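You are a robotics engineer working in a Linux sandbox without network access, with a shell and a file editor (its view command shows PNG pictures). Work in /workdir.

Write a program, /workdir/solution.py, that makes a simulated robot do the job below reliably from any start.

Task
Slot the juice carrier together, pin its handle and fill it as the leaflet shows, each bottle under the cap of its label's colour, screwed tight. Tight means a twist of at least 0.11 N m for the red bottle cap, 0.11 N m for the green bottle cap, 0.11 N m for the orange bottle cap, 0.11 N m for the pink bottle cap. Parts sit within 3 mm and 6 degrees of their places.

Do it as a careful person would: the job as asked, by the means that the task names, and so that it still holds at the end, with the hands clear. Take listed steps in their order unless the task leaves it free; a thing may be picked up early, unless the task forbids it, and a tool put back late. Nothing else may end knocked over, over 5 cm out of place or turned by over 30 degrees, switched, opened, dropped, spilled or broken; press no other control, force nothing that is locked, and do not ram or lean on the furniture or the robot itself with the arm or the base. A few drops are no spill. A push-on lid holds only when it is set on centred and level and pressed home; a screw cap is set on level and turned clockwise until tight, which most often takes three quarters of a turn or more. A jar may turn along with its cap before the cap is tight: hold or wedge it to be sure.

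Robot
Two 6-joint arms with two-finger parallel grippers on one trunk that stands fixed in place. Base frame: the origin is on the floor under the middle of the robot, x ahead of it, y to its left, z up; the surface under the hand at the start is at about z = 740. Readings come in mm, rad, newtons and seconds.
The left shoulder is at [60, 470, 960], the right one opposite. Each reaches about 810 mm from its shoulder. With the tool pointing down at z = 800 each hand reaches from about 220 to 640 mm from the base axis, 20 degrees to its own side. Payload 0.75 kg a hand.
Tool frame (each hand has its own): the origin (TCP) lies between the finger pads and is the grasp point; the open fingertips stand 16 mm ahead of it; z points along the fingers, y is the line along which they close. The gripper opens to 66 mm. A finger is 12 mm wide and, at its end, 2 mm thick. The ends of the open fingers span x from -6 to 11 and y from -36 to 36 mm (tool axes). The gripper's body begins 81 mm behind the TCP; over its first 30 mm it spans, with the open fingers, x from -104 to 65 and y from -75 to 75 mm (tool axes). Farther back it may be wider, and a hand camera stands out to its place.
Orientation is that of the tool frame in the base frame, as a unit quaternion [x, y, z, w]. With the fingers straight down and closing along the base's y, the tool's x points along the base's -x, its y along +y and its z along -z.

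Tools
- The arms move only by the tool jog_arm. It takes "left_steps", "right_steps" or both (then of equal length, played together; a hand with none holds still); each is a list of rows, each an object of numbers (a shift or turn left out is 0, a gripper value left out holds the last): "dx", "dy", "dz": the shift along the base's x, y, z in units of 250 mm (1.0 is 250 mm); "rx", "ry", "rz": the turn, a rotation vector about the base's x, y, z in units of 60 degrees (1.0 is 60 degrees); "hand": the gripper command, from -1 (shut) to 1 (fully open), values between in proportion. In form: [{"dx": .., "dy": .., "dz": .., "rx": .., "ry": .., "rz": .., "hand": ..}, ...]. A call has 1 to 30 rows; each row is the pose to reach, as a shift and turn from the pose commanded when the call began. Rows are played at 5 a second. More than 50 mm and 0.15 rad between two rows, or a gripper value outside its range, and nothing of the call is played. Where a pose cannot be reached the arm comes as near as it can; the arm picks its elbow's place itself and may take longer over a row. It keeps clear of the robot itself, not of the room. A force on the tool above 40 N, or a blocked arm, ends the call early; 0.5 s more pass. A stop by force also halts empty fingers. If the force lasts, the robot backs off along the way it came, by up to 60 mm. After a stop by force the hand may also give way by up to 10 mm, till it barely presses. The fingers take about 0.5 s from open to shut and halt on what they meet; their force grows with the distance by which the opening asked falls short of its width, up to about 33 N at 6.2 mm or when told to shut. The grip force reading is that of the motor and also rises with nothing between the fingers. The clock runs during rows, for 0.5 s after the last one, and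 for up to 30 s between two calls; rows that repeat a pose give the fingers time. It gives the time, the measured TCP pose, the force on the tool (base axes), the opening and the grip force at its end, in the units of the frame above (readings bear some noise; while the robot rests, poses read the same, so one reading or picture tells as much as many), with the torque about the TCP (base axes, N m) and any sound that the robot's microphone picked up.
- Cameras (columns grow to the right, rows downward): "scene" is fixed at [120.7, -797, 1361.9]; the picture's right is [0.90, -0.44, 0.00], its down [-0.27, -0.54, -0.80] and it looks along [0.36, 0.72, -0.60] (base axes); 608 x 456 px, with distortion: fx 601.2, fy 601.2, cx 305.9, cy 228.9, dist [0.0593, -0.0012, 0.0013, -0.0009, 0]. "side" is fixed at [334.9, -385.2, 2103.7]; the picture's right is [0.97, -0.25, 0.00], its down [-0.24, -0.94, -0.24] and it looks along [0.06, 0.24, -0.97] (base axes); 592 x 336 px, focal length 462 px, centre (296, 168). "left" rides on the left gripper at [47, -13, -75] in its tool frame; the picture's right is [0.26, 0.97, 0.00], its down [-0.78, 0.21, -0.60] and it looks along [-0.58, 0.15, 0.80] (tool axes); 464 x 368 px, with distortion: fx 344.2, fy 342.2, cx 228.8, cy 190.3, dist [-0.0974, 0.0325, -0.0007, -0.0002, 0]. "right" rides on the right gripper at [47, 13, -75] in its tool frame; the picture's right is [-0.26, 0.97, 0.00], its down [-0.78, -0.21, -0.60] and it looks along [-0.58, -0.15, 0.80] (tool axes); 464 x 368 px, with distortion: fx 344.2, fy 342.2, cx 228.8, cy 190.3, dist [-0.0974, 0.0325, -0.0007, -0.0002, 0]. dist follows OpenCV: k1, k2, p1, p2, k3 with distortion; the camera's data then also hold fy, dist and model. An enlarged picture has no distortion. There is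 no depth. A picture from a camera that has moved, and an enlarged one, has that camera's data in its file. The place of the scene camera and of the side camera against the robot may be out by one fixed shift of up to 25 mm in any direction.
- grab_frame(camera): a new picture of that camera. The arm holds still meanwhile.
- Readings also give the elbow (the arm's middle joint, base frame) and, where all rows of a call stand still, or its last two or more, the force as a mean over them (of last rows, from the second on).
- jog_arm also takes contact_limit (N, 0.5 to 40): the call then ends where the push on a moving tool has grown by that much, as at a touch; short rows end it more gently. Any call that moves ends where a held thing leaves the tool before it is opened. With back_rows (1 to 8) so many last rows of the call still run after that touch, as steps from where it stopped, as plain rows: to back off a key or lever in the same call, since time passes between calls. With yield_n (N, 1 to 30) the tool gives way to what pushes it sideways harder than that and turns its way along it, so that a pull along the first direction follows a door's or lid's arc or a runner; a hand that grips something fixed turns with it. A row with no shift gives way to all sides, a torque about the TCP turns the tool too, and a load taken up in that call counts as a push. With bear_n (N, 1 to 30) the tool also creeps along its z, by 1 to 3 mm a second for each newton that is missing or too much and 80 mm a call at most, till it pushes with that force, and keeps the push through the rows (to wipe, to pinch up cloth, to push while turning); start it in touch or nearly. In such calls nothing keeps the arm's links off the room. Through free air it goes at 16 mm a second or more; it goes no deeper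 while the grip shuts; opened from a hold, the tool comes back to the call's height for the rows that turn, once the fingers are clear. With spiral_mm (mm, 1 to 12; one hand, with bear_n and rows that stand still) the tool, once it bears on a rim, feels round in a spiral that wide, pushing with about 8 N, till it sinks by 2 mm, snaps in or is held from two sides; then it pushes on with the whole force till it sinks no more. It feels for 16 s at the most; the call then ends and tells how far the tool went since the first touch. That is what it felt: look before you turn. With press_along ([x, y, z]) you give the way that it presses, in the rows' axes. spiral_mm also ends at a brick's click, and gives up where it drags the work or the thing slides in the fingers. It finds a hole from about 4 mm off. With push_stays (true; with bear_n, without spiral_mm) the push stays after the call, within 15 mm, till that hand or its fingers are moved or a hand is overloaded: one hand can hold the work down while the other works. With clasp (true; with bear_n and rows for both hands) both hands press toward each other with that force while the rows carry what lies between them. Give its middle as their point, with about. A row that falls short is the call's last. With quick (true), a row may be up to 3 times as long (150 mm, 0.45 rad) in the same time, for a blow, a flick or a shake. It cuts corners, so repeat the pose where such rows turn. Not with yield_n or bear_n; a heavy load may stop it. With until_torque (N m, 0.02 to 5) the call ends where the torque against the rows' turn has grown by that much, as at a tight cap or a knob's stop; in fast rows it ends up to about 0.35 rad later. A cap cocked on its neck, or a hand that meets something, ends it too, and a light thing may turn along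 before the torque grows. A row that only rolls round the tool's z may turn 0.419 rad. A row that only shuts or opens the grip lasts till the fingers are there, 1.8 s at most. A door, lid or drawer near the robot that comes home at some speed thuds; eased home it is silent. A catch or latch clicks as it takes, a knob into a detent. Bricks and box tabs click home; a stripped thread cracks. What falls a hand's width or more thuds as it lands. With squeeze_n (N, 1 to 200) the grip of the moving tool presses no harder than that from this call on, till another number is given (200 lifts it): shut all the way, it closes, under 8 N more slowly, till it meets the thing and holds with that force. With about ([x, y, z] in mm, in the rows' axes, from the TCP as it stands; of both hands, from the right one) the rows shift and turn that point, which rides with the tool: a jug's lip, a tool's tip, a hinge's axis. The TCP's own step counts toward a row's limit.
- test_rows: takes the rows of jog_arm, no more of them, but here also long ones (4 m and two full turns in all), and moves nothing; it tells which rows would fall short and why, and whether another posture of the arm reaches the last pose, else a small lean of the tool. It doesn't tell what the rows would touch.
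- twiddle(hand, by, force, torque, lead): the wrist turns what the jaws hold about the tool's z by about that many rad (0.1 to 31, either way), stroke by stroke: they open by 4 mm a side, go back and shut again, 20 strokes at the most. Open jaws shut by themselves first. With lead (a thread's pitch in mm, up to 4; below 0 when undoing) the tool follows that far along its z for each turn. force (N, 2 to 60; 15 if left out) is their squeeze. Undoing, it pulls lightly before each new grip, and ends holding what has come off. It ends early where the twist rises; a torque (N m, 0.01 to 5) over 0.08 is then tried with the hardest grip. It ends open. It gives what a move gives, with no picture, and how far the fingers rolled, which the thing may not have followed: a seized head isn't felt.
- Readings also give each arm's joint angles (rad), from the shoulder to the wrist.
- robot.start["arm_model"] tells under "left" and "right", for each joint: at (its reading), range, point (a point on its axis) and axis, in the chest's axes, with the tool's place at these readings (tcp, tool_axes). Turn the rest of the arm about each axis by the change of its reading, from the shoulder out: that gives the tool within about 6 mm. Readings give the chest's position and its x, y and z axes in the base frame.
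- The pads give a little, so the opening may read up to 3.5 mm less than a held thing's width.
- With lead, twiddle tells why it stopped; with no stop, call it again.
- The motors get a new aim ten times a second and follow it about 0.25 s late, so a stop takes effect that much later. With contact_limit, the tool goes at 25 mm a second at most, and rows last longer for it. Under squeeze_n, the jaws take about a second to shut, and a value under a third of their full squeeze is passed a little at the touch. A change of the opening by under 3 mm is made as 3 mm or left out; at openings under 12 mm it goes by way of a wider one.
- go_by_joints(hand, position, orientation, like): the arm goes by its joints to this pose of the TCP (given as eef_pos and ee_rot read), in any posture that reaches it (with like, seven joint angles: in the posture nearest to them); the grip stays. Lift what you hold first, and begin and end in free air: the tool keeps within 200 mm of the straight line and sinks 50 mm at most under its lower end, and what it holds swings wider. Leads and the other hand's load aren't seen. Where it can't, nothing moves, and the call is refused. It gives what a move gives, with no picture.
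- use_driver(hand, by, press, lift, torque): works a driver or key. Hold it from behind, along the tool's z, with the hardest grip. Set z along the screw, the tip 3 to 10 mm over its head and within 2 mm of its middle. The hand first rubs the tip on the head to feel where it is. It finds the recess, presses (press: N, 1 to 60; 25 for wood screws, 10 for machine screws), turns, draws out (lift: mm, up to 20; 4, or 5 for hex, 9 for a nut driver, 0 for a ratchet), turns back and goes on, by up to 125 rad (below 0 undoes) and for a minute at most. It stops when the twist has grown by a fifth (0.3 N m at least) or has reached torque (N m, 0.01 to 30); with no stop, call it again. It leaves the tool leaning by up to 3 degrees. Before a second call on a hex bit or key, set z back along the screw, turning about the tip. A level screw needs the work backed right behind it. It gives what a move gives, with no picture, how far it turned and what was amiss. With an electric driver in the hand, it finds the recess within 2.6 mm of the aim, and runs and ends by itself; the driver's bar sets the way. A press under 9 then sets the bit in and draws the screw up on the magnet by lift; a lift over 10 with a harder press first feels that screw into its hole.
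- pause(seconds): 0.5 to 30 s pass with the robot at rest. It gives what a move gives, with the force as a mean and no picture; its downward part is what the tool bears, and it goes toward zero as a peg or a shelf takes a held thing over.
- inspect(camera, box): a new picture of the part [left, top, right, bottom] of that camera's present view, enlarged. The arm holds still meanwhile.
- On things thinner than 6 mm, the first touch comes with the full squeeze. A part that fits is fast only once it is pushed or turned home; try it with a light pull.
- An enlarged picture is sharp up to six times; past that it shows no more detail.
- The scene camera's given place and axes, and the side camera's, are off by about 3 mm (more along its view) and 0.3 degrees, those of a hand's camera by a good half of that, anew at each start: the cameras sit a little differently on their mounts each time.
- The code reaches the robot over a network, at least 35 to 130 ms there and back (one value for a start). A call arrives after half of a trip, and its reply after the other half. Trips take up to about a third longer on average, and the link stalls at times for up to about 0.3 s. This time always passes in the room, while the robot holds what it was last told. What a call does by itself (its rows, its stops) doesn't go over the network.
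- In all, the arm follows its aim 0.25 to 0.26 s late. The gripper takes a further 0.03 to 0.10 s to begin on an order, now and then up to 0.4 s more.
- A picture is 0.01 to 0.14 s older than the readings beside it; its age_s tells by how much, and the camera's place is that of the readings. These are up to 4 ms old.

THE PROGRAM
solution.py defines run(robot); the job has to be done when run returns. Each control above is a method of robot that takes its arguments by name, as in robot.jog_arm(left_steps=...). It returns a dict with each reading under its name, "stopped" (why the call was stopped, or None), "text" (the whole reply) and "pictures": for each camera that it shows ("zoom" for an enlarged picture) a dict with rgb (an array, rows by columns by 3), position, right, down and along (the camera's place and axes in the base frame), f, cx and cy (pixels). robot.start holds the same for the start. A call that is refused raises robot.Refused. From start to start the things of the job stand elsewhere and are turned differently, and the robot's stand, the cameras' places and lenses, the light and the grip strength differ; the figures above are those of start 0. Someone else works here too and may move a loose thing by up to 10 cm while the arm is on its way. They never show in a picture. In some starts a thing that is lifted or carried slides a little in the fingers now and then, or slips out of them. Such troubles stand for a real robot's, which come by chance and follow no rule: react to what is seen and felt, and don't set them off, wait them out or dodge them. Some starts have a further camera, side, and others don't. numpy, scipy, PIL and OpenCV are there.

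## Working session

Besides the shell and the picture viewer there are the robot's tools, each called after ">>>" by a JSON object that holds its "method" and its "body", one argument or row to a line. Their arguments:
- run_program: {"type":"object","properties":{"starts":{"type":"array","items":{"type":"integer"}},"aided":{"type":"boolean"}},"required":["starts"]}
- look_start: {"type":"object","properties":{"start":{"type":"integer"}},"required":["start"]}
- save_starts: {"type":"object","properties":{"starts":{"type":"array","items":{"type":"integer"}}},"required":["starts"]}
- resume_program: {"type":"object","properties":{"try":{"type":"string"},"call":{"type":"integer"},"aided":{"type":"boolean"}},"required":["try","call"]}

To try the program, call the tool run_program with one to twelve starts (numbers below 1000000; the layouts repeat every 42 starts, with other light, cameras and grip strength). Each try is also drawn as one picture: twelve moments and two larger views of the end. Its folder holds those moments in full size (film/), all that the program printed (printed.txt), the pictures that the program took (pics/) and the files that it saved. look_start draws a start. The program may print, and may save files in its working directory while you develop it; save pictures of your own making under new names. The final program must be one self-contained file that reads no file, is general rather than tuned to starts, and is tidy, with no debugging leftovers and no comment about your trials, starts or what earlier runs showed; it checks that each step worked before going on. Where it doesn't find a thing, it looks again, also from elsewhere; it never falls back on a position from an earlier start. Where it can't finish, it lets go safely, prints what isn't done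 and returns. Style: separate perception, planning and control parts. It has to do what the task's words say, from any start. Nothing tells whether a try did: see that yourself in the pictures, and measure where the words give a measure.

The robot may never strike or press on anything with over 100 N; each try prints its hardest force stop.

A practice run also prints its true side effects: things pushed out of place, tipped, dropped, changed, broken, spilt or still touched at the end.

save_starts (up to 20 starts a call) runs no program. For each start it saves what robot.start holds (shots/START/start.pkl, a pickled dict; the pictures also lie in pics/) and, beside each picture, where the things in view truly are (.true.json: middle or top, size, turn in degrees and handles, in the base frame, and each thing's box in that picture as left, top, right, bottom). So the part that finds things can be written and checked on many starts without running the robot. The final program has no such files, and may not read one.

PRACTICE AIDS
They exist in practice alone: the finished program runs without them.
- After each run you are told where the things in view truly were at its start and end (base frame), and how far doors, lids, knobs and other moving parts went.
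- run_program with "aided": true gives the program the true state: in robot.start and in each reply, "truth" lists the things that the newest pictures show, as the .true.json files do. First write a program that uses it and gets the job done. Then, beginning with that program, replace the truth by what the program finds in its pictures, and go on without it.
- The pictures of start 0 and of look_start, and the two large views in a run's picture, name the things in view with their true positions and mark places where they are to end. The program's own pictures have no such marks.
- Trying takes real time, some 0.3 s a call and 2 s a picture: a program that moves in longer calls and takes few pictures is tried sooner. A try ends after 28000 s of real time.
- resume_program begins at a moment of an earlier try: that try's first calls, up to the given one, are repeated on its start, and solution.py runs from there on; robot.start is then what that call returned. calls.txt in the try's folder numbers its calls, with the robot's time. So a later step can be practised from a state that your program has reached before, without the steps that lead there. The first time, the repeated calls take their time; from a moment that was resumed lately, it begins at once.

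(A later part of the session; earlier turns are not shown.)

```bash
cd /workdir && cat src/h_job.py src/z_dev.py
```

```text
from g_skills import *
# ======================================================================== the job

SURVEY = {'left': [(470, 330, .1, .25, 430), (590, 120, .45, .35, 450), (420, 20, .75, .2, 430), (270, 150, .9, 0, 400)],
          'right': [(400, 430, 0, .2, 430), (610, 320, .2, .35, 450), (560, 100, .5, .3, 450), (390, 60, .8, .15, 430),
                    (270, 220, .8, 0, 400)]}
STOCK = [(kind, colour) for kind in ROUND for colour in CELLS] + [('pin', None)] * 2
ATTEMPTS = 5


class Job(Worker):
    """The steps of the leaflet, each one checked."""

    def __init__(self, robot):
        super().__init__(robot)
        self.tours = 0

    def steps(self):
        """What is to be done, in order: (description, method, arguments)."""
        steps = [('finding the things', self.survey), ('bringing the floor within reach', self.prepare)]
        for k, (kind, place) in enumerate(BOARD_PLACES):
            steps.append((f'slotting in board {k + 1} ({kind})', self.fit_board, kind, place))
        for k, place in enumerate(PIN_PLACES):
            steps.append((f'bringing the hole for pin {k + 1} within reach', self.prepare))
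            steps.append((f'pushing pin {k + 1} home', self.fit_pin, place))
        steps.append(('bringing the cells within reach', self.prepare))
        steps += [(f'standing the {colour} bottle in its cell', self.fit_bottle, colour) for colour in CELLS]
        for colour in CELLS:
            steps += [(f'screwing the {colour} cap on', self.fit_cap, colour),
                      (f'tightening the {colour} cap', self.tighten_cap, colour)]
        steps += [(f'centring the {colour} bottle', self.centre_bottle, colour) for colour in CELLS]
        steps += [('setting the pins right', self.check_pins), ('checking the bottles', self.check_bottles)]
        return steps + [('taking the hands away', self.retire)]

    def carry_out(self, step, *arguments):
        """Does a step, setting things right and beginning anew as long as it goes wrong."""
        trouble = None
        for attempt in range(ATTEMPTS):
            try:
                if trouble:
                    self.recover(trouble, attempt)
                return step(*arguments)
            except Trouble as error:
                note('TROUBLE', attempt, repr(error), DEV['n'], traceback.extract_tb(error.__traceback__)[-2][2:3], traceback.extract_tb(error.__traceback__)[-1][2:3])  #dbg
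                trouble = error
        raise trouble

    def recover(self, trouble, attempt):
        held = self.busy and self.busy.held
        self.get_clear(keep=held and held.kind in BOARDS and attempt % 3)
        if self.scene:
            self.relocate(self.scene.carrier)
            if isinstance(trouble, Missing) and trouble.thing is not self.scene.carrier:
                self.reclaim(trouble.thing)
            if isinstance(trouble, OutOfReach):
                self.get_clear()
                self.prepare(leave=True)

    def give_up(self):
        """Sets down what is in the hand and takes the hands away, as far as that can be done."""
        for _ in range(3):
            try:
                return self.get_clear()
            except Trouble as trouble:
                print(f'Could not get clear: {trouble}.')

    # -------------------------------------------------------------------- getting to know the scene

    def sight_floor(self, views):
        """Adds what some views show of the bare floor to the calibration; gives how many of them agree."""
        count = len(self.calibration.sightings)
        for view in views:
            fit = fit_floor(self.eyes.place(view), flat(*self.calibration.place))
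            note('calib', view.camera, fit and fit.match)  #dbg
            if fit:
                self.calibration.add(view, fit)
        misses = self.calibration.solve()[count:]
        note('misses', misses, self.calibration.place)  #dbg
        return np.sum(misses < 3)

    def calibrate(self, arm):
        """Looks at the floor from many sides, and reads those pictures again once the arm's errors are known."""
        views = []
        for view in self.tour(arm, plan_calibration(arm.chain, np.r_[self.calibration.place[:2], TABLE + DECK], 8)):
            self.sight_floor([view])
            views.append(view)
        for _ in range(4):
            self.calibration.forget(arm.side)
            agreeing = self.sight_floor(views)
            if agreeing == len(views):
                break
        if agreeing < 5:
            raise Trouble(f'the {arm.side} hand could not be calibrated')
        return views

    def tour(self, arm, postures):
        """Pictures from the hand's camera at each of the postures, the nearest one first."""
        postures = [q for q in postures if np.isfinite(q).all()]
        while postures:
            self.go(arm, postures.pop(np.argmin([np.abs(q - arm.q).max() for q in postures])))
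            yield self.eyes.snap(arm.side)

    def survey_postures(self, arm):
        """Postures that between them show all of the table, from other sides each time."""
        s, swerve = SIDES[arm.side], (0, .4, -.4, .2, -.2)[self.tours // 2 % 5]
        self.tours += 1
        return [arm.chain.solve(arm.chain.looking_at(np.array([x, -s * y, TABLE + 10]), (azimuth + swerve) * s,
                                                     tilt + abs(swerve) / 4, distance))
                for x, y, azimuth, tilt, distance in SURVEY[arm.side]]

    def survey(self):
        """Calibrates arms and cameras on the carrier's floor and finds all things."""
        self.calibration.reset()
        eyes = [view.given[:3, 3] for view in self.eyes.wide.values()]
        for arm in self.arms.values():
            arm.rest = plan_rest(arm.chain, eyes)
            arm.jump(arm.rest)
        views = self.eyes.overview()
        for arm in self.arms.values():
            views += self.tour(arm, self.survey_postures(arm))
        floor = find_floor(views)
        if floor is None:
            raise Trouble('the floor of the carrier is not to be seen')
        self.calibration.place = np.r_[floor[:2, 3], yaw_of(floor)]
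        closer = self.calibrate(self.arms['right']) + self.calibrate(self.arms['left'])
        self.retire()
        self.sight_floor(self.eyes.close_ups(apply(flat(*self.calibration.place), SHAPES['floor'].corners), margin=35))
        views = [self.eyes.place(view) for view in views if self.calibration.count(view.camera)]
        closer = [self.eyes.place(view) for view in closer]
        try:
            self.scene = self.take_stock(views, closer)
        except Trouble:
            for arm in self.arms.values():
                views += self.tour(arm, self.survey_postures(arm))
            self.scene = self.take_stock(views, closer)
        self.eyes.wide = {camera: view for camera, view in self.eyes.wide.items() if self.calibration.count(camera)}

    def take_stock(self, views, closer):
        things = [Thing('floor', flat(*self.calibration.place))]
        rack = find_rack(views + closer, solids(things))
        if not rack:
            raise Trouble('the rack of boards is not to be seen')
        things += rack
        things += filter(None, [find_leaflet(views, solids(things))])
        views = views + closer
        for kind, colour in STOCK:
            thing, sure = find_loose(views, kind, colour, solids(things))
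            note('found', thing, sure, thing and thing.T[:2, 3])  #dbg
            if sure < .3:
                raise Trouble(f'a {kind} is not to be seen')
            things.append(thing)
        label = label_side(views, things[0].T, solids(things))
        note('label', label)  #dbg
        if label < 0:
            things[0].T = things[0].T @ spin(Z * np.pi)
        front, left = find_table(views, things)
        things += find_strangers(views, things) + [Thing('stand', flat(0, 0))]
        dump(self, 'stock', views[:2], [Fit(t.shape, t.T, spread(0, 0)) for t in things], [])  #dbg
        return Scene(things, front, left)

    def searches(self, point):
        """More and more pictures of the table round a point, and at last of all of it, each with its area."""
        self.retire()
        point, others = np.r_[point[:2], TABLE + 10], self.obstacles(self.arms['right'])
        area, points = around(shift(point), 130), point + np.vstack([ring(r, 0) for r in (50, 110)])
        yield self.eyes.overview() + self.eyes.close_ups(points, margin=30), area
        sights = []
        for arm in sorted(self.arms.values(), key=lambda arm: np.linalg.norm(arm.chain.shoulder - point)) * 2:
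            T = plan_view(arm.chain, point, points, 110, others, sights)
            if T is not None:
                self.go(arm, arm.chain.solve(T))
                sights.append(unit(point - (T @ arm.chain.mount)[:3, 3]))
                yield [self.eyes.snap(arm.side)], area
        for arm in self.arms.values():
            yield list(self.tour(arm, self.survey_postures(arm))), WORK_AREA

    def relocate(self, thing):
        """Looks for a thing that is not where it was; what was wrongly taken for it before is a stranger."""
        if thing.lost_at is not None:
            self.scene.things.append(Thing('stranger', flat(*thing.T[:2, 3])))
            thing.T, thing.lost_at = thing.lost_at, None
        others, views = self.scene.screens([thing] + self.scene.cargo * (thing is self.scene.carrier)), []
        for more, area in self.searches(thing.T[:3, 3]):
            views += more
            if thing.loose:
                found, sure = find_loose(views, thing.kind, thing.colour, others, self.scene.on_table(area))
                T = found.T if sure > .42 else None
            else:
                fit = locate(views, thing, others, (4.5, 16, 120) if thing is self.scene.carrier else (4.5, 16))
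                T, sure = resting(thing, fit.T) if fit.match > MATCH[thing.kind] else None, fit.match
            dump(self, f'relocate {thing}', more[:3], [] if T is None else [Fit(thing.shape, T, spread(0, 0))], [thing.T], sure=sure)  #dbg
            if T is not None:
                thing.lost_at = thing.T if thing.loose and gap(T, thing.T) > 150 else None
                self.scene.move(thing, T)
                return
        raise Trouble(f'the {thing} is nowhere to be seen')

    def reclaim(self, thing):
        """Looks on the table for a thing that has gone missing; failing that it may be where it was bound for."""
        self.scene.unload(thing)
        thing.T = thing.home
        try:
            self.relocate(thing)
        except Trouble:
            if thing.bound_for is None:
                raise
            thing.T = self.scene.carrier.T @ thing.bound_for
            self.scene.load(thing)

    def refresh(self):
        """Makes sure by the fixed cameras that the loose things still stand where they stood."""
        views = self.eyes.overview()
        for thing in self.scene.loose([arm.held for arm in self.arms.values()]):
            others = self.scene.screens([thing])
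            clear = [view for view in views if view.sees(thing.points(), others).mean() > .85]
            if clear and colour_at(clear, thing, thing.T, others) < .15:
                note('moved?', thing, [v.camera for v in clear])  #dbg
                self.relocate(thing)

    # -------------------------------------------------------------------- moving things

    def park(self, thing, takers=tuple(SIDES), keep_out=None, sweeps=(), grip=None, depth=0):
        """Sets a loose thing aside, where one of the takers can fetch it."""
        def berth():
            found = plan_parking(self.scene, self.chains, thing, takers, keep_out, sweeps, grip)
            if not found:
                raise OutOfReach(f'there is no room to set the {thing} down')
            return found

        keep_out = keep_out or Thing('carrier', self.scene.carrier.T).hulls()
        self.let_go(self.transfer(thing, berth, None, keep_out, depth + 1))

    def make_way(self, sweeps, but, keep_out=None, depth=0):
        """Sets aside one loose thing that is in the hand's way; tells whether there was any."""
        blockers = in_the_way(sweeps, self.scene.loose(but))
        if blockers:
            keep_out = keep_out or Thing('carrier', self.scene.carrier.T).hulls()
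            self.park(blockers[0], keep_out=keep_out, sweeps=sweeps, depth=depth)
        return bool(blockers)

    def transfer(self, thing, berth_of, host, keep_out=None, depth=0):
        """Brings a thing to its berth, clearing the way or changing hands if need be; gives the arm that holds it."""
        arm = self.busy_with(thing)
        if arm:
            berth = berth_of()
            plan = plan_transfer(self.scene, {arm.side: arm.chain}, thing, berth, inv(arm.in_hand))
            if plan:
                self.put(plan, berth, host)
                return arm
            self.put_back(arm)
        for _ in range(7):
            berth = berth_of()
            plan = plan_transfer(self.scene, self.chains, thing, berth)
            note('plan', thing, plan and (plan.side, plan.cost, lean_of(plan.grip @ DOWN) / DEG, plan.opening, plan.short, in_the_way(plan.sweeps, self.scene.loose([thing]))))  #dbg
            if plan is None:
                takers = takers_of(self.scene, self.chains, thing, berth)
                if not (takers and thing.loose) or depth:
                    raise OutOfReach(f'the place for the {thing} is out of reach')
                self.park(thing, takers, grip=PIN_GRIP if thing.kind == 'pin' else None)
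            elif depth > 1 or not self.make_way(plan.sweeps, [thing], keep_out, depth):
                thing.home, thing.bound_for = thing.T, host and inv(self.scene.carrier.T) @ plan.goal @ plan.turn
                if self.take(thing, plan):
                    self.put(plan, berth, host)
                    return self.arms[plan.side]
                self.relocate(thing)
        raise Trouble(f'no way was found to move the {thing}')

    def reach(self, paths, widths, costs, but):
        """Chooses among ways to work at the carrier and clears the chosen one; gives the arm and the choice."""
        for _ in range(5):
            plan = plan_reach(self.scene, self.chains, paths, widths, costs, but)
            note('reach', plan and plan[:3])  #dbg
            if plan is None:
                break
            if not self.make_way(plan.sweeps, but):
                return self.arms[plan.side], plan.choice
        raise OutOfReach(f'the {but[0]} cannot be reached')

    def clear_site(self, site, keep_out=()):
        """Sets aside, as far as there is room, the things that the carrier would shut in at a site."""
        for thing in trapped(self.scene, self.chains, site):
            note('trapped', thing)  #dbg
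            try:
                self.park(thing, keep_out=Thing('carrier', site).hulls() + list(keep_out))
            except OutOfReach:
                continue

    def move_carrier(self, site, jobs, margin):
        """Slides the carrier to a site, near enough for some jobs; tells whether there was a way."""
< truncated lines 290-326 >
                    continue
        raise Trouble('the carrier cannot be brought within reach')

    def bring(self, part, host, place):
        """Takes a part to its place against a host, unless it is in the carrier already."""
        if part not in self.scene.cargo:
            if not self.busy_with(part):
                self.refresh()
            arm = self.transfer(part, lambda: berth_for(part.kind, host.T, place), host)
            self.scene.load(part)
            self.let_go(arm)

    def misfit(self, part, place):
        """Looks at a part in the carrier; gives its twist from its place."""
        if not self.busy:
            self.watch(part)
        at = self.seating(self.busy, part)[1]
        off = min((untwist(inv(place @ turn) @ at) for turn in likenesses(part.kind)), key=lambda x: abs(x[5]))
        note('MISFIT', part, off)  #dbg
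        return off

    def watch(self, thing):
        """Brings a hand's camera to where it sees a thing."""
        points = thing.points()
        for arm in sorted(self.arms.values(), key=lambda arm: np.linalg.norm(arm.chain.shoulder - points[0])):
            T = plan_view(arm.chain, points.mean(0), points, 50, self.scene.solids([thing]))
            if T is not None:
                return self.go(arm, arm.chain.solve(T))
        raise Trouble(f'there is no view of the {thing}')

    def fit_board(self, kind, place):
        board = self.scene.first(kind)
        self.bring(board, self.scene.carrier, place)
        for _ in range(4):
            off = self.misfit(board, place)
            if np.linalg.norm(off[:3]) < 2.2 and np.linalg.norm(off[3:]) < 3.5 * DEG:
                return self.scene.build_in(board, place)
            paths, costs = tap_paths(board)
            arm, choice = self.reach(paths, (0, 0, 0), costs, [board])
            self.tap(arm, paths[choice])
        raise Trouble(f'the {kind} board does not sit in its place')

    def fit_pin(self, place):
        scene = self.scene
        berth = berth_for('pin', scene.carrier.T, place)

        def cost(pin):
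            plan = pin.loose and plan_transfer(scene, self.chains, pin, berth)
            return plan.cost if plan else np.inf if pin.loose else -1

        pin = min(scene.pins_left(), key=cost)
        self.bring(pin, scene.carrier, place)
        self.seat_pin(pin, place)
        scene.pinned.append(pin)

    def seat_pin(self, pin, place):
        """Works a pin that is in its hole till it is home and square; tells whether it was so already."""
        above = 3.7
        for attempt in range(6):
            off = self.misfit(pin, place)
            slack = attempt / 5
            if off[0] < -3.5:
                paths, widths, costs = squeeze_paths(place)
                arm, choice = self.reach(self.scene.carrier.T @ paths, widths, costs, [pin])
                above = self.squeeze(arm, pin, place, choice, above)
            elif off[0] < -2 - .7 * slack or abs(off[3]) > (4 + 1.5 * slack) * DEG:
                paths, widths, costs = square_paths(place)
                arm, choice = self.reach(self.scene.carrier.T @ paths, widths, costs, [pin])
                self.roll(arm, pin, place, paths[choice])
            else:
                return attempt == 0
        raise Trouble('the pin does not sit in its place')

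    def check_pins(self):
        """Sets the pins right, which the work on the bottles shakes round, till each has stayed so."""
        for turn in range(6):
            pin = self.scene.pinned[turn % 2]
            self.watch(pin)
            if self.seat_pin(pin, PIN_PLACES[turn % 2]) and turn:
                return
        raise Trouble('the pins do not stay square')

    def fit_bottle(self, colour):
        bottle = self.scene.first('bottle', colour)
        self.bring(bottle, self.scene.carrier, CELLS[colour])
        off = self.misfit(bottle, CELLS[colour])
        if np.abs(off[:2]).max() > 6 or abs(off[2]) > 3:
            raise Trouble(f'the {bottle} does not stand in its cell')
        bottle.T = self.scene.carrier.T @ CELLS[colour] @ shift(*off[:2], 0)

    def view_cap(self, colour, down=False):
        """Looks at a cap, which may be known to be screwed down, from where it can be turned.

        Gives the arm and the plan for that, and the poses of the cell and of the cap as this arm sees them.
        """
        bottle, cap = self.scene.first('bottle', colour), self.scene.first('cap', colour)
        if down:
            cap.T = bottle.T @ shift(0, 0, CAP_DOWN)
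        plan = plan_strokes(self.scene, self.chains, bottle, cap)
        if plan is None:
            raise OutOfReach(f'the {cap} cannot be turned')
        arm = self.arms[plan.side]
        above = flat(*cap.T[:2, 3], plan.start - plan.sweep / 2, cap.T[2, 3]) @ plan.rim @ shift(0, 0, -APPROACH)
        self.hover(arm, above, RIM_OPENING + 3)
        carrier, at = self.seating(arm, cap, down)
        if np.abs(at - CELLS[colour])[:2, 3].max() > 9:
            raise Missing(cap)
        bottle.T[:2, 3] = cap.T[:2, 3]
        DEV['colour'] = colour  #dbg
        note('cap at', at[:3, 3] - CELLS[colour][:3, 3] - Z * CAP_DOWN, lean_of(at) / DEG, 'strokes', plan.side, plan.cost, lean_of(plan.rim @ DOWN) / DEG, plan.sweep / DEG)  #dbg
        spy_cap(self, arm, 'view')  #dbg
        return arm, plan, carrier @ CELLS[colour], carrier @ at

    def fit_cap(self, colour):
        bottle, cap = self.scene.first('bottle', colour), self.scene.first('cap', colour)
        if cap.loose:
            self.watch(bottle)
            self.fit_bottle(colour)
        self.bring(cap, bottle, shift(0, 0, CAP_SET))
        arm, plan, cell, seen = self.view_cap(colour)
        self.run_down(arm, plan, seen[:3, 3], RUN_DOWN)
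        arm, plan, cell, seen = self.view_cap(colour)
        if (inv(cell) @ seen)[2, 3] > CAP_DOWN + 2.3 or lean_of(seen) > 8 * DEG:
            raise Trouble(f'the {cap} does not screw down')

    def tighten_cap(self, colour):
        """Stands the bottle in the outer corner of its cell, which keeps it from tipping, and wrings its cap."""
        bottle, cap = self.scene.first('bottle', colour), self.scene.first('cap', colour)
        arm, plan, cell, seen = self.view_cap(colour, down=True)
        outward = self.scene.carrier.T[:3, :3] @ (np.sign(CELLS[colour][:3, 3]) * [1, 1, 0])
        corner = cell[:3, 3] + 3.5 * outward
        self.nudge(arm, plan, seen[:3, 3], corner)
        cap.T[:2, 3] = bottle.T[:2, 3] = corner[:2]
        self.tighten(arm, plan, bottle, cap, unit(outward))

    def centre_bottle(self, colour):
        for attempt, tolerance in enumerate((1.2, 1.4, 1.7, 2.0, 2.0, 2.2)):
            arm, plan, cell, seen = self.view_cap(colour, down=True)
            if np.linalg.norm((seen - cell)[:2, 3]) < tolerance:
                return
            if attempt < 5:
                self.nudge(arm, plan, seen[:3, 3], cell[:3, 3])
                self.scene.first('bottle', colour).T[:2, 3] = cell[:2, 3]
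        raise Trouble(f'the {colour} bottle does not stand in the middle of its cell')

    def check_bottles(self):
        """Centres again the bottles that the work on the pins has shaken out of place."""
        for colour, cell in CELLS.items():
            cap = self.scene.first('cap', colour)
            self.watch(cap)
            off = (self.seating(self.busy, cap, upright=True)[1] - cell)[:2, 3]
            note('CHECK', colour, off)  #dbg
            if np.linalg.norm(off) > 2.2:
                self.centre_bottle(colour)


def run(robot):
    job = Job(robot)
    steps, undone = job.steps(), []
    for k, (description, step, *arguments) in enumerate(steps):
        try:
            job.carry_out(step, *arguments)
        except Trouble as trouble:
            print(f'Gave up {description}: {trouble}.')
            job.give_up()
            if step not in (job.tighten_cap, job.centre_bottle, job.check_pins, job.check_bottles):
                undone += [description for description, *_ in steps[k:]]
                break
            undone.append(description)
    print(f'Not done: {", ".join(undone)}.' if undone else 'The carrier is built, pinned, filled and capped.')
from h_job import *
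import pickle,sys,types,time,io,base64,zlib,traceback
np.set_printoptions(precision=1,suppress=True,linewidth=250)
NOSIDE=0
DEV={'n':0,'k':0,'t':0,'truth':{}}
def fmt(a):
    if isinstance(a,np.ndarray) and a.shape==(6,): return '[%.1f %.1f %.1f | %.1f %.1f %.1f]'%(*a[:3],*(a[3:]/DEG))
    if isinstance(a,(float,np.floating)): return '%.2f'%a
    if isinstance(a,tuple): return '('+' '.join(map(fmt,a))+')'
    return str(a)
def mem():
    import resource
def note(*a): log(*map(fmt,a))
def log(*a,**k):
    with open('log.txt','a') as f: print(*a,file=f)
def dump(job,tag,views,fits,before,**kw):
    DEV['k']+=1;ims=[]
    note('#%d c%d'%(DEV['k'],DEV['n']),tag,'+'.join(v.camera for v in views),*[x for f,b in zip(fits,before) for x in ('m%.2f/%d'%(f.match,f.count),untwist(inv(b)@f.T),'sd',np.sqrt(np.diag(f.covariance))[:3])],*[x for k,v in kw.items() for x in (k,v)])
    for v in views:
        im=np.ascontiguousarray(v.rgb[:,:,::-1]);im=cv2.resize(im,None,fx=640/im.shape[1],fy=640/im.shape[1],interpolation=cv2.INTER_CUBIC);k=640/v.rgb.shape[1];im=(255*(im/255)**.75).astype(np.uint8)
        for i,f in enumerate(fits):
            m=v.marks(f.shape,f.T,[h.moved(g.T) for g in fits if g is not f for h in g.shape.hulls])
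            for u in v.pixels(apply(f.T,m[:,:3])): cv2.circle(im,tuple(np.round((u+.5)*k-.5).astype(int).tolist()),1,[(0,255,0),(255,255,0),(255,0,255)][i%3],-1)
        ims.append(np.pad(im,((0,max(0,510-len(im))),(0,0),(0,0)))[:510])
    cv2.imwrite('d%03d.jpg'%DEV['k'],np.hstack(ims),[1,88])
FRUIT={'red':'pomegranate','green':'apple','orange':'orange juice','pink':'raspberry'}
def spy_cap(job,arm,tag):
    if not DEV['truth']: return
    if 'rim' in tag or 'nudged' in tag: return
    if 'view' not in tag: job.link.picture('scene')
    tr=lambda name: ([v for k,v in DEV['truth'].items() if name in k]+[None])[0]
    c,b,f=tr(DEV['colour']+' bottle cap'),tr(FRUIT[DEV['colour']]),tr('floor');C=flat(*f['centre'][:2],f['yaw']*DEG)
    o=apply(inv(C),b['centre'])[:2];o=np.abs(o)-26
    note('  TRUE',tag,'| off',o,'byaw',b['yaw'],b['tilt'],*(('cap z',c['centre'][2],c['tilt'],'yaw',c['yaw'],'rel',wrap(c['yaw']-b['yaw'],360)) if c else ()))
def audit(job):
    if not DEV['truth']: return
    job.link.picture('side' if 'side' in DEV['cams'] else 'scene');L=DEV['last'];f=DEV['truth']['carrier floor']
    F=flat(*f['centre'][:2],f['yaw']*DEG)
    if job.scene and abs(yaw_of(inv(F)@job.scene.carrier.T))>2: F=F@spin(Z*np.pi)
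    P={'cross board':[(T,21) for T in CROSS_PLACES],'side board':[(T,25) for T in SIDE_PLACES],'handle board':[(HANDLE_PLACE,69)],'locking pin':[(T@shift(13.5,0,0),0) for T in PIN_PLACES]}
    out=[]
    for t in L:
        ps=P.get(t['name']) or [(CELLS[c],47.75) for c in CELLS if FRUIT[c] in t['name']] or [(CELLS[c],CAP_DOWN+7.5) for c in CELLS if t['name']==c+' bottle cap']
        if not ps: continue
        o=min((apply(inv(F),t['centre'])-T[:3,3]-Z*z for T,z in ps),key=np.linalg.norm)
        if np.linalg.norm(o)<25: out.append('%s%s %s y%d t%s'%('!!'*int(np.linalg.norm(o)>3),t['name'][:9],o,0 if 'bottle' in t['name'] else wrap(t['yaw']-f['yaw'],90),t['tilt']))
    log('AUDIT',' | '.join(out))
class Spy:
    def __init__(s,r): s.r=r;s.start=r.start;s.Refused=r.Refused
    def __getattr__(s,name):
        def call(**kw):
            DEV['n']+=1;r=getattr(s.r,name)(**kw);DEV['t']=r.get('time_s',DEV['t'])
            if name not in('grab_frame','inspect'):
                extra=[l for l in r['text'].split('\n') if l and not l.startswith(('left_','right_','chest','time_s','left joints','right joints','stops so'))]
                if extra or r['stopped']: log('   !c%d'%DEV['n'],name,r['stopped'],extra)
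            for t in r.get('truth') or []: DEV['truth'][t['name']]=t
            if r.get('truth'): DEV['last']=r['truth']
            return r
        return call
class Pk(pickle.Pickler):
    def persistent_id(s,o):
        if isinstance(o,type) and globals().get(o.__name__) is o: return ('g',o.__name__)
        if isinstance(o,Spy): return ('r',)
        for k,v in SHAPES.items():
            if o is v: return ('s',k)
    def reducer_override(s,o):
        if type(o).__name__ in('View',):
            d=dict(o.__dict__,_directions=None,_hsv=None,_colours={},image=None,blockers=[]);return object.__new__,(type(o),),d
        return NotImplemented
class Un(pickle.Unpickler):
    def persistent_load(s,p): return globals()[p[1]] if p[0]=='g' else SHAPES[p[1]] if p[0]=='s' else DEV['spy']
def save(job,k):
    r=job.link.readings;job.link.readings={a:b for a,b in r.items() if a not in('pictures','arm_model')}
    f=io.BytesIO();Pk(f).dump((job,k,DEV['n'],DEV['k']));open('ck%02d.bin'%k,'wb').write(zlib.compress(f.getvalue()));job.link.readings=r
def restore(b,spy=None):
    DEV['spy']=spy;r=Un(io.BytesIO(zlib.decompress(b))).load();job=r[0];job.__dict__.setdefault('tours',2)
    for a in job.arms.values(): a.__dict__.setdefault('opening',a.width)
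    for t in job.scene.things if job.scene else []: t.__dict__.setdefault('home',t.T);t.__dict__.setdefault('bound_for',None);t.__dict__.setdefault('lost_at',None)
    return r
def run(robot):
    spy=Spy(robot);first=0;DEV['cams']=['side','scene'] if CHECKPOINT else list(robot.start['pictures'])
    if not CHECKPOINT and NOSIDE and int(abs(robot.start['left_eef_pos'][0])*10)%NOSIDE==0:
        spy.start=dict(robot.start,pictures={k:v for k,v in robot.start['pictures'].items() if k!='side'});log('NO SIDE CAMERA');print('side camera ignored')
    if CHECKPOINT: job,first,DEV['n'],DEV['k']=restore(base64.b64decode(CHECKPOINT),spy);job.scene.__dict__.setdefault('right',-420)
    else: job=Job(spy)
    t0=time.time()
    if 'experiment' in globals(): return experiment(job)
    for k,(description,step,*arguments) in enumerate(job.steps()):
        if k<first: continue
        if k>=LAST: break
        if k>first: save(job,k)
        log('== step',k,description,'call',DEV['n'],'t',DEV['t'],'real %.0f'%(time.time()-t0),mem(),flush=True)
        try: job.carry_out(step,*arguments)
        except Exception as e:
            log(traceback.format_exc());print('FAILED',description,traceback.format_exc().split('\n')[-2]);save(job,99)
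            if not isinstance(e,Trouble) or step not in(job.tighten_cap,job.centre_bottle,job.check_pins,job.check_bottles): break
        if k in(11,28,31):
            try: audit(job)
            except Exception: log(traceback.format_exc())
    else: k+=1
    save(job,k if k==LAST or k==len(job.steps()) else 98);print('== end call',DEV['n'],'t',DEV['t'],'real %.0f'%(time.time()-t0),mem())
```

```bash
cd /workdir && sed -n 286,330p src/h_job.py; cat src/b_models.py
```

```text
                continue

    def move_carrier(self, site, jobs, margin):
        """Slides the carrier to a site, near enough for some jobs; tells whether there was a way."""
        scene, cleared, near = self.scene, False, (8, 5)
        for _ in range(10):
            here = scene.carrier.T
            within = all(np.isfinite(job_cost(scene, self.chains, here[None], job)) for job in jobs)
            if alike(site, here, *near) and within:
                self.clear_site(here)
                return True
            plan = None if alike(site, here, 2, 1) else plan_drag(scene, self.chains, site, margin)
            note('drag plan', plan and (plan.side, plan.cost, len(plan.sites), plan.blockers))  #dbg
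            if plan is None:
                break
            swept = [hull.moved(T) for T in plan.sites[::3] for hull in footprint(12)]
            if plan.blockers:
                self.park(plan.blockers[0], keep_out=swept + Thing('carrier', site).hulls(), sweeps=plan.sweeps)
            elif not cleared:
                self.clear_site(site, swept)
                cleared = True
            elif not self.drag(plan):
                self.relocate(scene.carrier)
            elif alike(site, plan.sites[-1], 2, 1):
                near = (20, 8)
        return False

    # -------------------------------------------------------------------- the steps of the leaflet

    def prepare(self, leave=False):
        """Brings the carrier to where the coming steps are within reach, if that is worth it or must be."""
        self.refresh()
        now, *later = jobs_ahead(self.scene, self.chains)
        margin = 45 if self.scene.all('handle') else 25
        for jobs in [now, now[:4]][:1 + (len(now) > 4)]:
            for site in rank_sites(self.scene, self.chains, jobs, later, margin, leave):
                note('site', len(jobs), site[:2, 3], yaw_of(site) / DEG, 'from', self.scene.carrier.T[:2, 3], yaw_of(self.scene.carrier.T) / DEG)  #dbg
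                try:
                    if self.move_carrier(site, jobs, margin):
                        return
                except OutOfReach:
                    continue
        raise Trouble('the carrier cannot be brought within reach')

    def bring(self, part, host, place):
from a_geometry import *
# ======================================================================== models


class Hull:
    """A convex solid: its corners, its planes and points along its edges."""

    def __init__(self, corners, planes, points, growth=0.0):
        self.corners, self.planes, self.points, self.growth = corners, planes, points, growth
        self.centre = (corners.min(0) + corners.max(0)) / 2
        self.radius = np.linalg.norm(corners - self.centre, axis=1).max() + 2 * growth

    @staticmethod
    def round(corners, step=3.5):
        corners = np.array(corners, float)
        hull = ConvexHull(corners)
        planes = np.unique(hull.equations.round(5), axis=0)
        points = [corners[hull.vertices]]
        for i, (face, beside) in enumerate(zip(hull.simplices, hull.neighbors)):
            for k, j in enumerate(beside):
                if j > i and hull.equations[i, :3] @ hull.equations[j, :3] < .99:
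                    a, b = corners[np.delete(face, k)]
                    points.append(np.linspace(a, b, int(np.linalg.norm(b - a) / step) + 2)[1:-1])
        return Hull(corners[hull.vertices], planes, np.vstack(points))

    def moved(self, T):
        normals = self.planes[:, :3] @ T[:3, :3].T
        planes = np.c_[normals, self.planes[:, 3] - normals @ T[:3, 3]]
        return Hull(apply(T, self.corners), planes, apply(T, self.points), self.growth)

    def grown(self, by):
        return Hull(self.corners, self.planes - [0, 0, 0, by], self.points, self.growth + by)

    def distance(self, points):
        """Lower bound of the distance of points from the solid, negative inside."""
        return (points @ self.planes[:, :3].T + self.planes[:, 3]).max(-1)


def block(xs, ys, zs, step=3.5):
    return Hull.round(list(itertools.product(xs, ys, zs)), step)


def ring(radius, z, count=12):
    angle = np.arange(count) * 2 * np.pi / count
    return np.c_[radius * np.cos(angle), radius * np.sin(angle), np.full(count, z)]


def turned(profile, step=3.5):
    return Hull.round(np.vstack([ring(r, z) for r, z in profile]), step)


def rod(a, b, radius):
    along = unit(b - a)
    side = unit(np.cross(along, X if abs(along[0]) < .9 else Y))
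    T = pose(np.c_[side, np.cross(along, side), along], a)
    ends = np.vstack([ring(radius, z, 6) for z in (0, np.linalg.norm(b - a))])
    return Hull.round(apply(T, ends), 20)


def edge(a, b, face, other=None, weight=1.0, step=3.0):
    """Marks along an edge: point, direction, normals of the two faces, weight."""
    a, b = np.array(a, float), np.array(b, float)
    length = np.linalg.norm(b - a)
    margin = min(1.0, length / 3)
    count = max(1, round((length - 2 * margin) / step))
    along = (np.arange(count) + .5) / count * (length - 2 * margin) + margin
    rest = np.r_[unit(b - a), face, face if other is None else other, weight]
    return np.c_[a + along[:, None] * unit(b - a), np.tile(rest, (count, 1))]


def box_edges(xs, ys, zs, step=3.0, weight=1.0):
    spans, marks = (xs, ys, zs), []
    for axis, i, j in itertools.product(range(3), (0, 1), (0, 1)):
        u, v = (axis + 1) % 3, (axis + 2) % 3
        ends = np.zeros((2, 3))
        ends[:, axis], ends[:, u], ends[:, v] = spans[axis], spans[u][i], spans[v][j]
        marks.append(edge(*ends, np.eye(3)[u] * (2 * i - 1), np.eye(3)[v] * (2 * j - 1), weight, step))
    return marks


def moved_marks(marks, T):
    turned_vectors = (marks[:, 3:12].reshape(-1, 3) @ T[:3, :3].T).reshape(-1, 9)
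    return np.c_[apply(T, marks[:, :3]), turned_vectors, marks[:, 12]]


class Shape:
    """What a thing looks like (marks on its edges) and what room it takes (hulls).

    The outline of a round part depends on where it is seen from, so such parts
    are kept as lathes: a pose and a profile of (radius, height) about its z.
    """

    def __init__(self, marks, hulls, lathes=()):
        self.fixed = np.vstack([np.zeros((0, 13))] + list(marks))
        self.hulls, self.lathes = list(hulls), list(lathes)
        self.corners = np.vstack([h.corners for h in self.hulls])

    def plus(self, other, T, weight=1.0):
        return Shape([self.fixed, moved_marks(other.fixed, T) * np.r_[np.ones(12), weight]],
                     self.hulls + [h.moved(T) for h in other.hulls],
                     self.lathes + [(T @ L, profile) for L, profile in other.lathes])

    def marks(self, eye):
        marks = [self.fixed]
        for T, profile in self.lathes:
            e = apply(inv(T), eye)
            for (r0, z0), (r1, z1) in zip(profile, profile[1:]):
                out, up = unit(np.array([z1 - z0, r0 - r1], float))
                cosine = (out * r0 - up * (e[2] - z0)) / (out * np.hypot(e[0], e[1]) + 1e-9)
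                if abs(cosine) < 1 and z1 - z0 > 3:
                    for angle in np.arctan2(e[1], e[0]) + np.array([-1, 1]) * np.arccos(cosine):
                        radial = np.array([np.cos(angle), np.sin(angle), 0])
                        a, b = radial * r0 + Z * z0, radial * r1 + Z * z1
                        marks.append(moved_marks(edge(a, b, unit(e - a), step=2), T))
        return np.vstack(marks)


def rim(radius, z, below, above, weight=1.0):
    """Marks round a circle; its two faces are given as (outward, upward) normals."""
    radial = ring(1, 0, int(radius * 2.5))
    return np.c_[radial * radius + Z * z, np.cross(Z, radial), radial * below[0] + Z * below[1],
                 radial * above[0] + Z * above[1], np.full(len(radial), weight)]


DECK = 16.0             # top of the carrier's floor
PITCH = 52.0            # between slots, and between notches
WALL = 50.0             # height of the cross and side boards
HANDLE_TOP = 138.0
FORK_X, FORK_Y, FORK_TOP = 84.0, 11.4, 44.0
PIN_Z, PIN_HEAD, PIN_SHAFT = 30.2, 20.0, 27.0
BOTTLE_TOP = 95.5
CAP_TOP = 15.0
RACK_TOP = 13.5
BOARDS, ROUND, LOOSE = ('cross', 'side', 'handle'), ('bottle', 'cap'), ('bottle', 'cap', 'pin')


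def floor_shape():
    marks, hulls = [], [block((-102, 102), (-68, 68), (0, DECK))]
    for s in (-1, 1):
        marks += [edge([-94, s * 68, DECK], [94, s * 68, DECK], Z, s * Y),
                  edge([s * 102, -60, DECK], [s * 102, 60, DECK], Z, s * X)]
        for x in (-PITCH, 0, PITCH):
            marks += [edge([x + s * 3.2, -33, DECK - 1], [x + s * 3.2, 33, DECK - 1], unit(Z - s * X)),
                      edge([x - 2.5, s * 35.25, DECK - 1], [x + 2.5, s * 35.25, DECK - 1], unit(Z - s * Y),
                           step=1.5)]
        for t in (-1, 1):
            xs, ys = sorted([s * 73, s * 95]), sorted([t * 3.35, t * FORK_Y])
            hulls.append(block(xs, ys, (DECK, FORK_TOP)))
            for (x, i), (y, j) in itertools.product(zip(xs, (-1, 1)), zip(ys, (-1, 1))):
                marks.append(edge([x, y, DECK], [x, y, FORK_TOP - 2], i * X, j * Y))
            x, y = s * FORK_X, t * FORK_Y
            marks += [edge([x - 9, y, FORK_TOP], [x + 9, y, FORK_TOP], Z, t * Y),
                      edge([x - 9, y, DECK], [x + 9, y, DECK], t * Y)]
            for k in (-3.25, 3.25):
                marks += [edge([x - 3, y, PIN_Z + k], [x + 3, y, PIN_Z + k], t * Y, step=1),
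                          edge([x + k, y, PIN_Z - 3], [x + k, y, PIN_Z + 3], t * Y, step=1)]
    hulls[0] = block((-102, 102), (-68, 68), (0, DECK - 1))
    return Shape(marks, hulls)


def board_shape(outlines, solids):
    """A 6 mm board in its x-z plane; outlines run with the wood on their left."""
    marks = []
    for outline in outlines:
        corners = [np.array([x, 0.0, z]) for x, z in outline]
        normals = [np.cross(Y, unit(b - a)) for a, b in zip(corners, corners[1:] + corners[:1])]
        for k, (a, b) in enumerate(zip(corners, corners[1:] + corners[:1])):
            marks += [edge(a + 3 * s * Y, b + 3 * s * Y, s * Y, normals[k]) for s in (-1, 1)]
            if normals[k] @ normals[k - 1] < .7:
                marks.append(edge(a - 3 * Y, a + 3 * Y, normals[k - 1], normals[k], step=1.5))
    return Shape(marks, [Hull.round([(x, y, z) for x, z in solid for y in (-3, 3)]) for solid in solids])


def notches(z, way):
    """Outline of the three notches in the edge at height z, cut upward (1) or downward (-1)."""
    cut = [(-5.25, 0), (-3.25, 4), (-3.25, 25), (3.25, 25), (3.25, 4), (5.25, 0)]
    return [(way * (centre + x), z + way * depth) for centre in (-PITCH, 0, PITCH) for x, depth in cut]


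def rectangle(half, low, high):
    return [(-half, low), (half, low), (half, high), (-half, high)]


def cross_shape():
    outline = [(-63, 0), (-35, 0), (-35, -8), (35, -8), (35, 0), (63, 0), (63, WALL - 4), (61, WALL)]
    outline += notches(WALL, -1) + [(-61, WALL), (-63, WALL - 4)]
    return board_shape([outline], [rectangle(63, 0, WALL), rectangle(35, -8, 0)])


def side_shape():
    return board_shape([[(-63, 0)] + notches(0, 1) + [(63, 0), (63, WALL), (-63, WALL)]],
                       [rectangle(63, 0, WALL)])


def handle_shape():
    top = [(96, 0), (96, WALL), (38, HANDLE_TOP), (-38, HANDLE_TOP), (-96, WALL), (-96, 0)]
    window = rectangle(40, HANDLE_TOP - 38, HANDLE_TOP - 16)[::-1]
    return board_shape([notches(0, 1) + top, window], [top])


def pin_shape():
    """Origin in the middle of the head, shaft along x."""
    T = spin(Y * np.pi / 2)
    half, tip = np.array([PIN_HEAD / 2, 8, 8]), PIN_HEAD / 2 + PIN_SHAFT
    profile = [(3, PIN_HEAD / 2), (3, tip - 1.5)]
    marks = box_edges(*[(-h, h) for h in half - .4], 2) + [moved_marks(rim(2.6, tip - .5, (1, 0), (0, 1)), T)]
    return Shape(marks, [block(*[(-h, h) for h in half - .4]), turned(profile + [(2, tip)]).moved(T)], [(T, profile)])


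def bottle_shape():
    body, neck = [(19, 0), (19, 66), (13, 80)], [(13, 80), (13, BOTTLE_TOP - 2)]
    marks = [rim(19, 1, (1, 0), (1, 0), .5), rim(13, 80, (1, 0), (1, 0)),
             rim(11.5, BOTTLE_TOP, (.7, .7), (0, 1), .5)]
    return Shape(marks, [turned(body), turned(neck + [(11.5, BOTTLE_TOP)])],
                 [(np.eye(4), body), (np.eye(4), neck)])


def cap_shape():
    profile = [(15, 0), (15, CAP_TOP - 1)]
    return Shape([rim(15, 0, (1, 0), (1, 0)), rim(14.5, CAP_TOP - .5, (1, 0), (0, 1))],
                 [turned(profile + [(14, CAP_TOP)])], [(np.eye(4), profile)])


def rack_shape():
    return Shape(box_edges((-102.5, 102.5), (-101.5, 101.5), (0, RACK_TOP), 6, .3),
                 [block((-103, 103), (-102, 102), (0, RACK_TOP), 8)])


def leaflet_shape():
    """A sheet that leans back on its stand; origin under the middle of its lower edge."""
    corners = apply(spin(Y * 30 * DEG), [[0, -210, 0], [0, 210, 0], [0, 210, 297], [0, -210, 297]]) + 2 * Z
    face = rot(Y * 30 * DEG) @ -X
    marks = [edge(a, b, face, -face, step=8) for a, b in zip(corners, np.roll(corners, 1, 0))]
    return Shape(marks, [Hull.round(np.vstack([corners, corners[2:] * [1, 1, 0]]), 20)])


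def stand_shape():
    """The room round its own plate and the feet of its arms that the robot keeps its hands out of."""
    feet = [turned([(110, 0), (110, 200)], 25).moved(shift(60, y, 0)) for y in (-470, 470)]
    return Shape([], [block((-100, 184), (-600, 600), (-50, 102), 25)] + feet)


SHAPES = {'floor': floor_shape(), 'cross': cross_shape(), 'side': side_shape(), 'handle': handle_shape(),
          'pin': pin_shape(), 'bottle': bottle_shape(), 'cap': cap_shape(), 'rack': rack_shape(),
          'leaflet': leaflet_shape(), 'stranger': Shape([], [turned([(25, 0), (25, 90)], 8)]),
          'stand': stand_shape()}

# Where the boards stand in the rack.
RACK_PLACES = [(kind, shift(0, 34 * k - 85, RACK_TOP if kind == 'cross' else 4.7))
               for k, kind in enumerate(['cross'] * 3 + ['side'] * 2 + ['handle'])]

# Where the parts belong, in the frame of the floor, whose label is on its -y face.
CROSS_PLACES = [flat(x, 0, np.pi / 2, DECK) for x in (-PITCH, 0, PITCH)]
SIDE_PLACES = [flat(0, y, 0, DECK) for y in (-PITCH, PITCH)]
HANDLE_PLACE = flat(0, 0, 0, DECK)
BOARD_PLACES = list(zip((kind for kind, _ in RACK_PLACES), CROSS_PLACES + SIDE_PLACES + [HANDLE_PLACE]))
PIN_PLACES = [flat(x, -FORK_Y - PIN_HEAD / 2, np.pi / 2, PIN_Z) for x in (-FORK_X, FORK_X)]
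CELLS = {colour: flat(x * PITCH / 2, y * PITCH / 2, -y * np.pi / 2, DECK)
         for colour, x, y in (('orange', -1, 1), ('pink', 1, 1), ('red', -1, -1), ('green', 1, -1))}

# The finished carrier, empty and full.  Its boards have some play, so they tell little of where its floor is.
SHAPES['empty'] = SHAPES['floor']
for _kind, _place in BOARD_PLACES + [('pin', T) for T in PIN_PLACES]:
    SHAPES['empty'] = SHAPES['empty'].plus(SHAPES[_kind], _place, .04)
SHAPES['carrier'] = SHAPES['empty']
for _place in CELLS.values():
    SHAPES['carrier'] = SHAPES['carrier'].plus(SHAPES['bottle'], _place)

# Sections of a finger in the tool's frame: z, least and greatest x, inner and outer face.
FINGER_SECTIONS = [(16, -4, 8, 0, 2), (0, -9, 13, 0, 9.5), (-30, -19.5, 23, 4, 23), (-48, -27, 30, 6.5, 27.5),
                   (-74, -27, 30, 7.5, 27.5)]
FINGERS = [Hull.round([(x, s * y, z) for z, *rest in FINGER_SECTIONS for x in rest[:2] for y in rest[2:]])
           for s in (-1, 1)]
PALM = [Hull.round([*itertools.product((-17, 23), (-76, 76), (-99, -74)), *itertools.product([-36], (-22, 22), (-99, -86))], 5),
        block((-115, -58), (-26, 26), (-137, -96), 6),
        block((-58, 24), (-28, 28), (-230, -99), 10), block((24, 66), (-36, 36), (-95, -68), 6)]


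def fingers(width):
    return [finger.moved(shift(0, s * width / 2, 0)) for s, finger in zip((-1, 1), FINGERS)]


def gripper(width):
    return fingers(width) + [hull.grown(2) for hull in PALM]


def arm_solids(chain, q, width):
    (shoulder, _, elbow, wrist, *_), _, T = chain.links(q)
    links = [rod(shoulder - 130 * Z, shoulder + 30 * Z, 85), rod(shoulder, elbow, 55), rod(elbow, wrist, 42)]
    return links + [hull.moved(T) for hull in fingers(width) + PALM]


class Thing:
    """A thing of the job, or an obstacle, with its pose as last seen."""

    def __init__(self, kind, T, colour=None, shape=None):
        self.kind, self.T, self.colour = kind, T, colour
        self.shape = shape or SHAPES[kind]
        self.loose = kind in LOOSE
        self.home = T               # where it was last taken from
        self.bound_for = None       # its pose against the carrier, once it is on its way there
        self.lost_at = None         # where it went missing, as long as a find far from there is in doubt

    def __repr__(self):
        return f'{self.colour} {self.kind}' if self.colour else self.kind

    def hulls(self, T=None):
        """Its solids, where it is or at another pose."""
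        return [h.moved(self.T if T is None else T) for h in self.shape.hulls]

    def points(self, T=None):
        """Points along its edges, where it is or at another pose."""
        return apply(self.T if T is None else T, np.vstack([h.points for h in self.shape.hulls])[::5])
```

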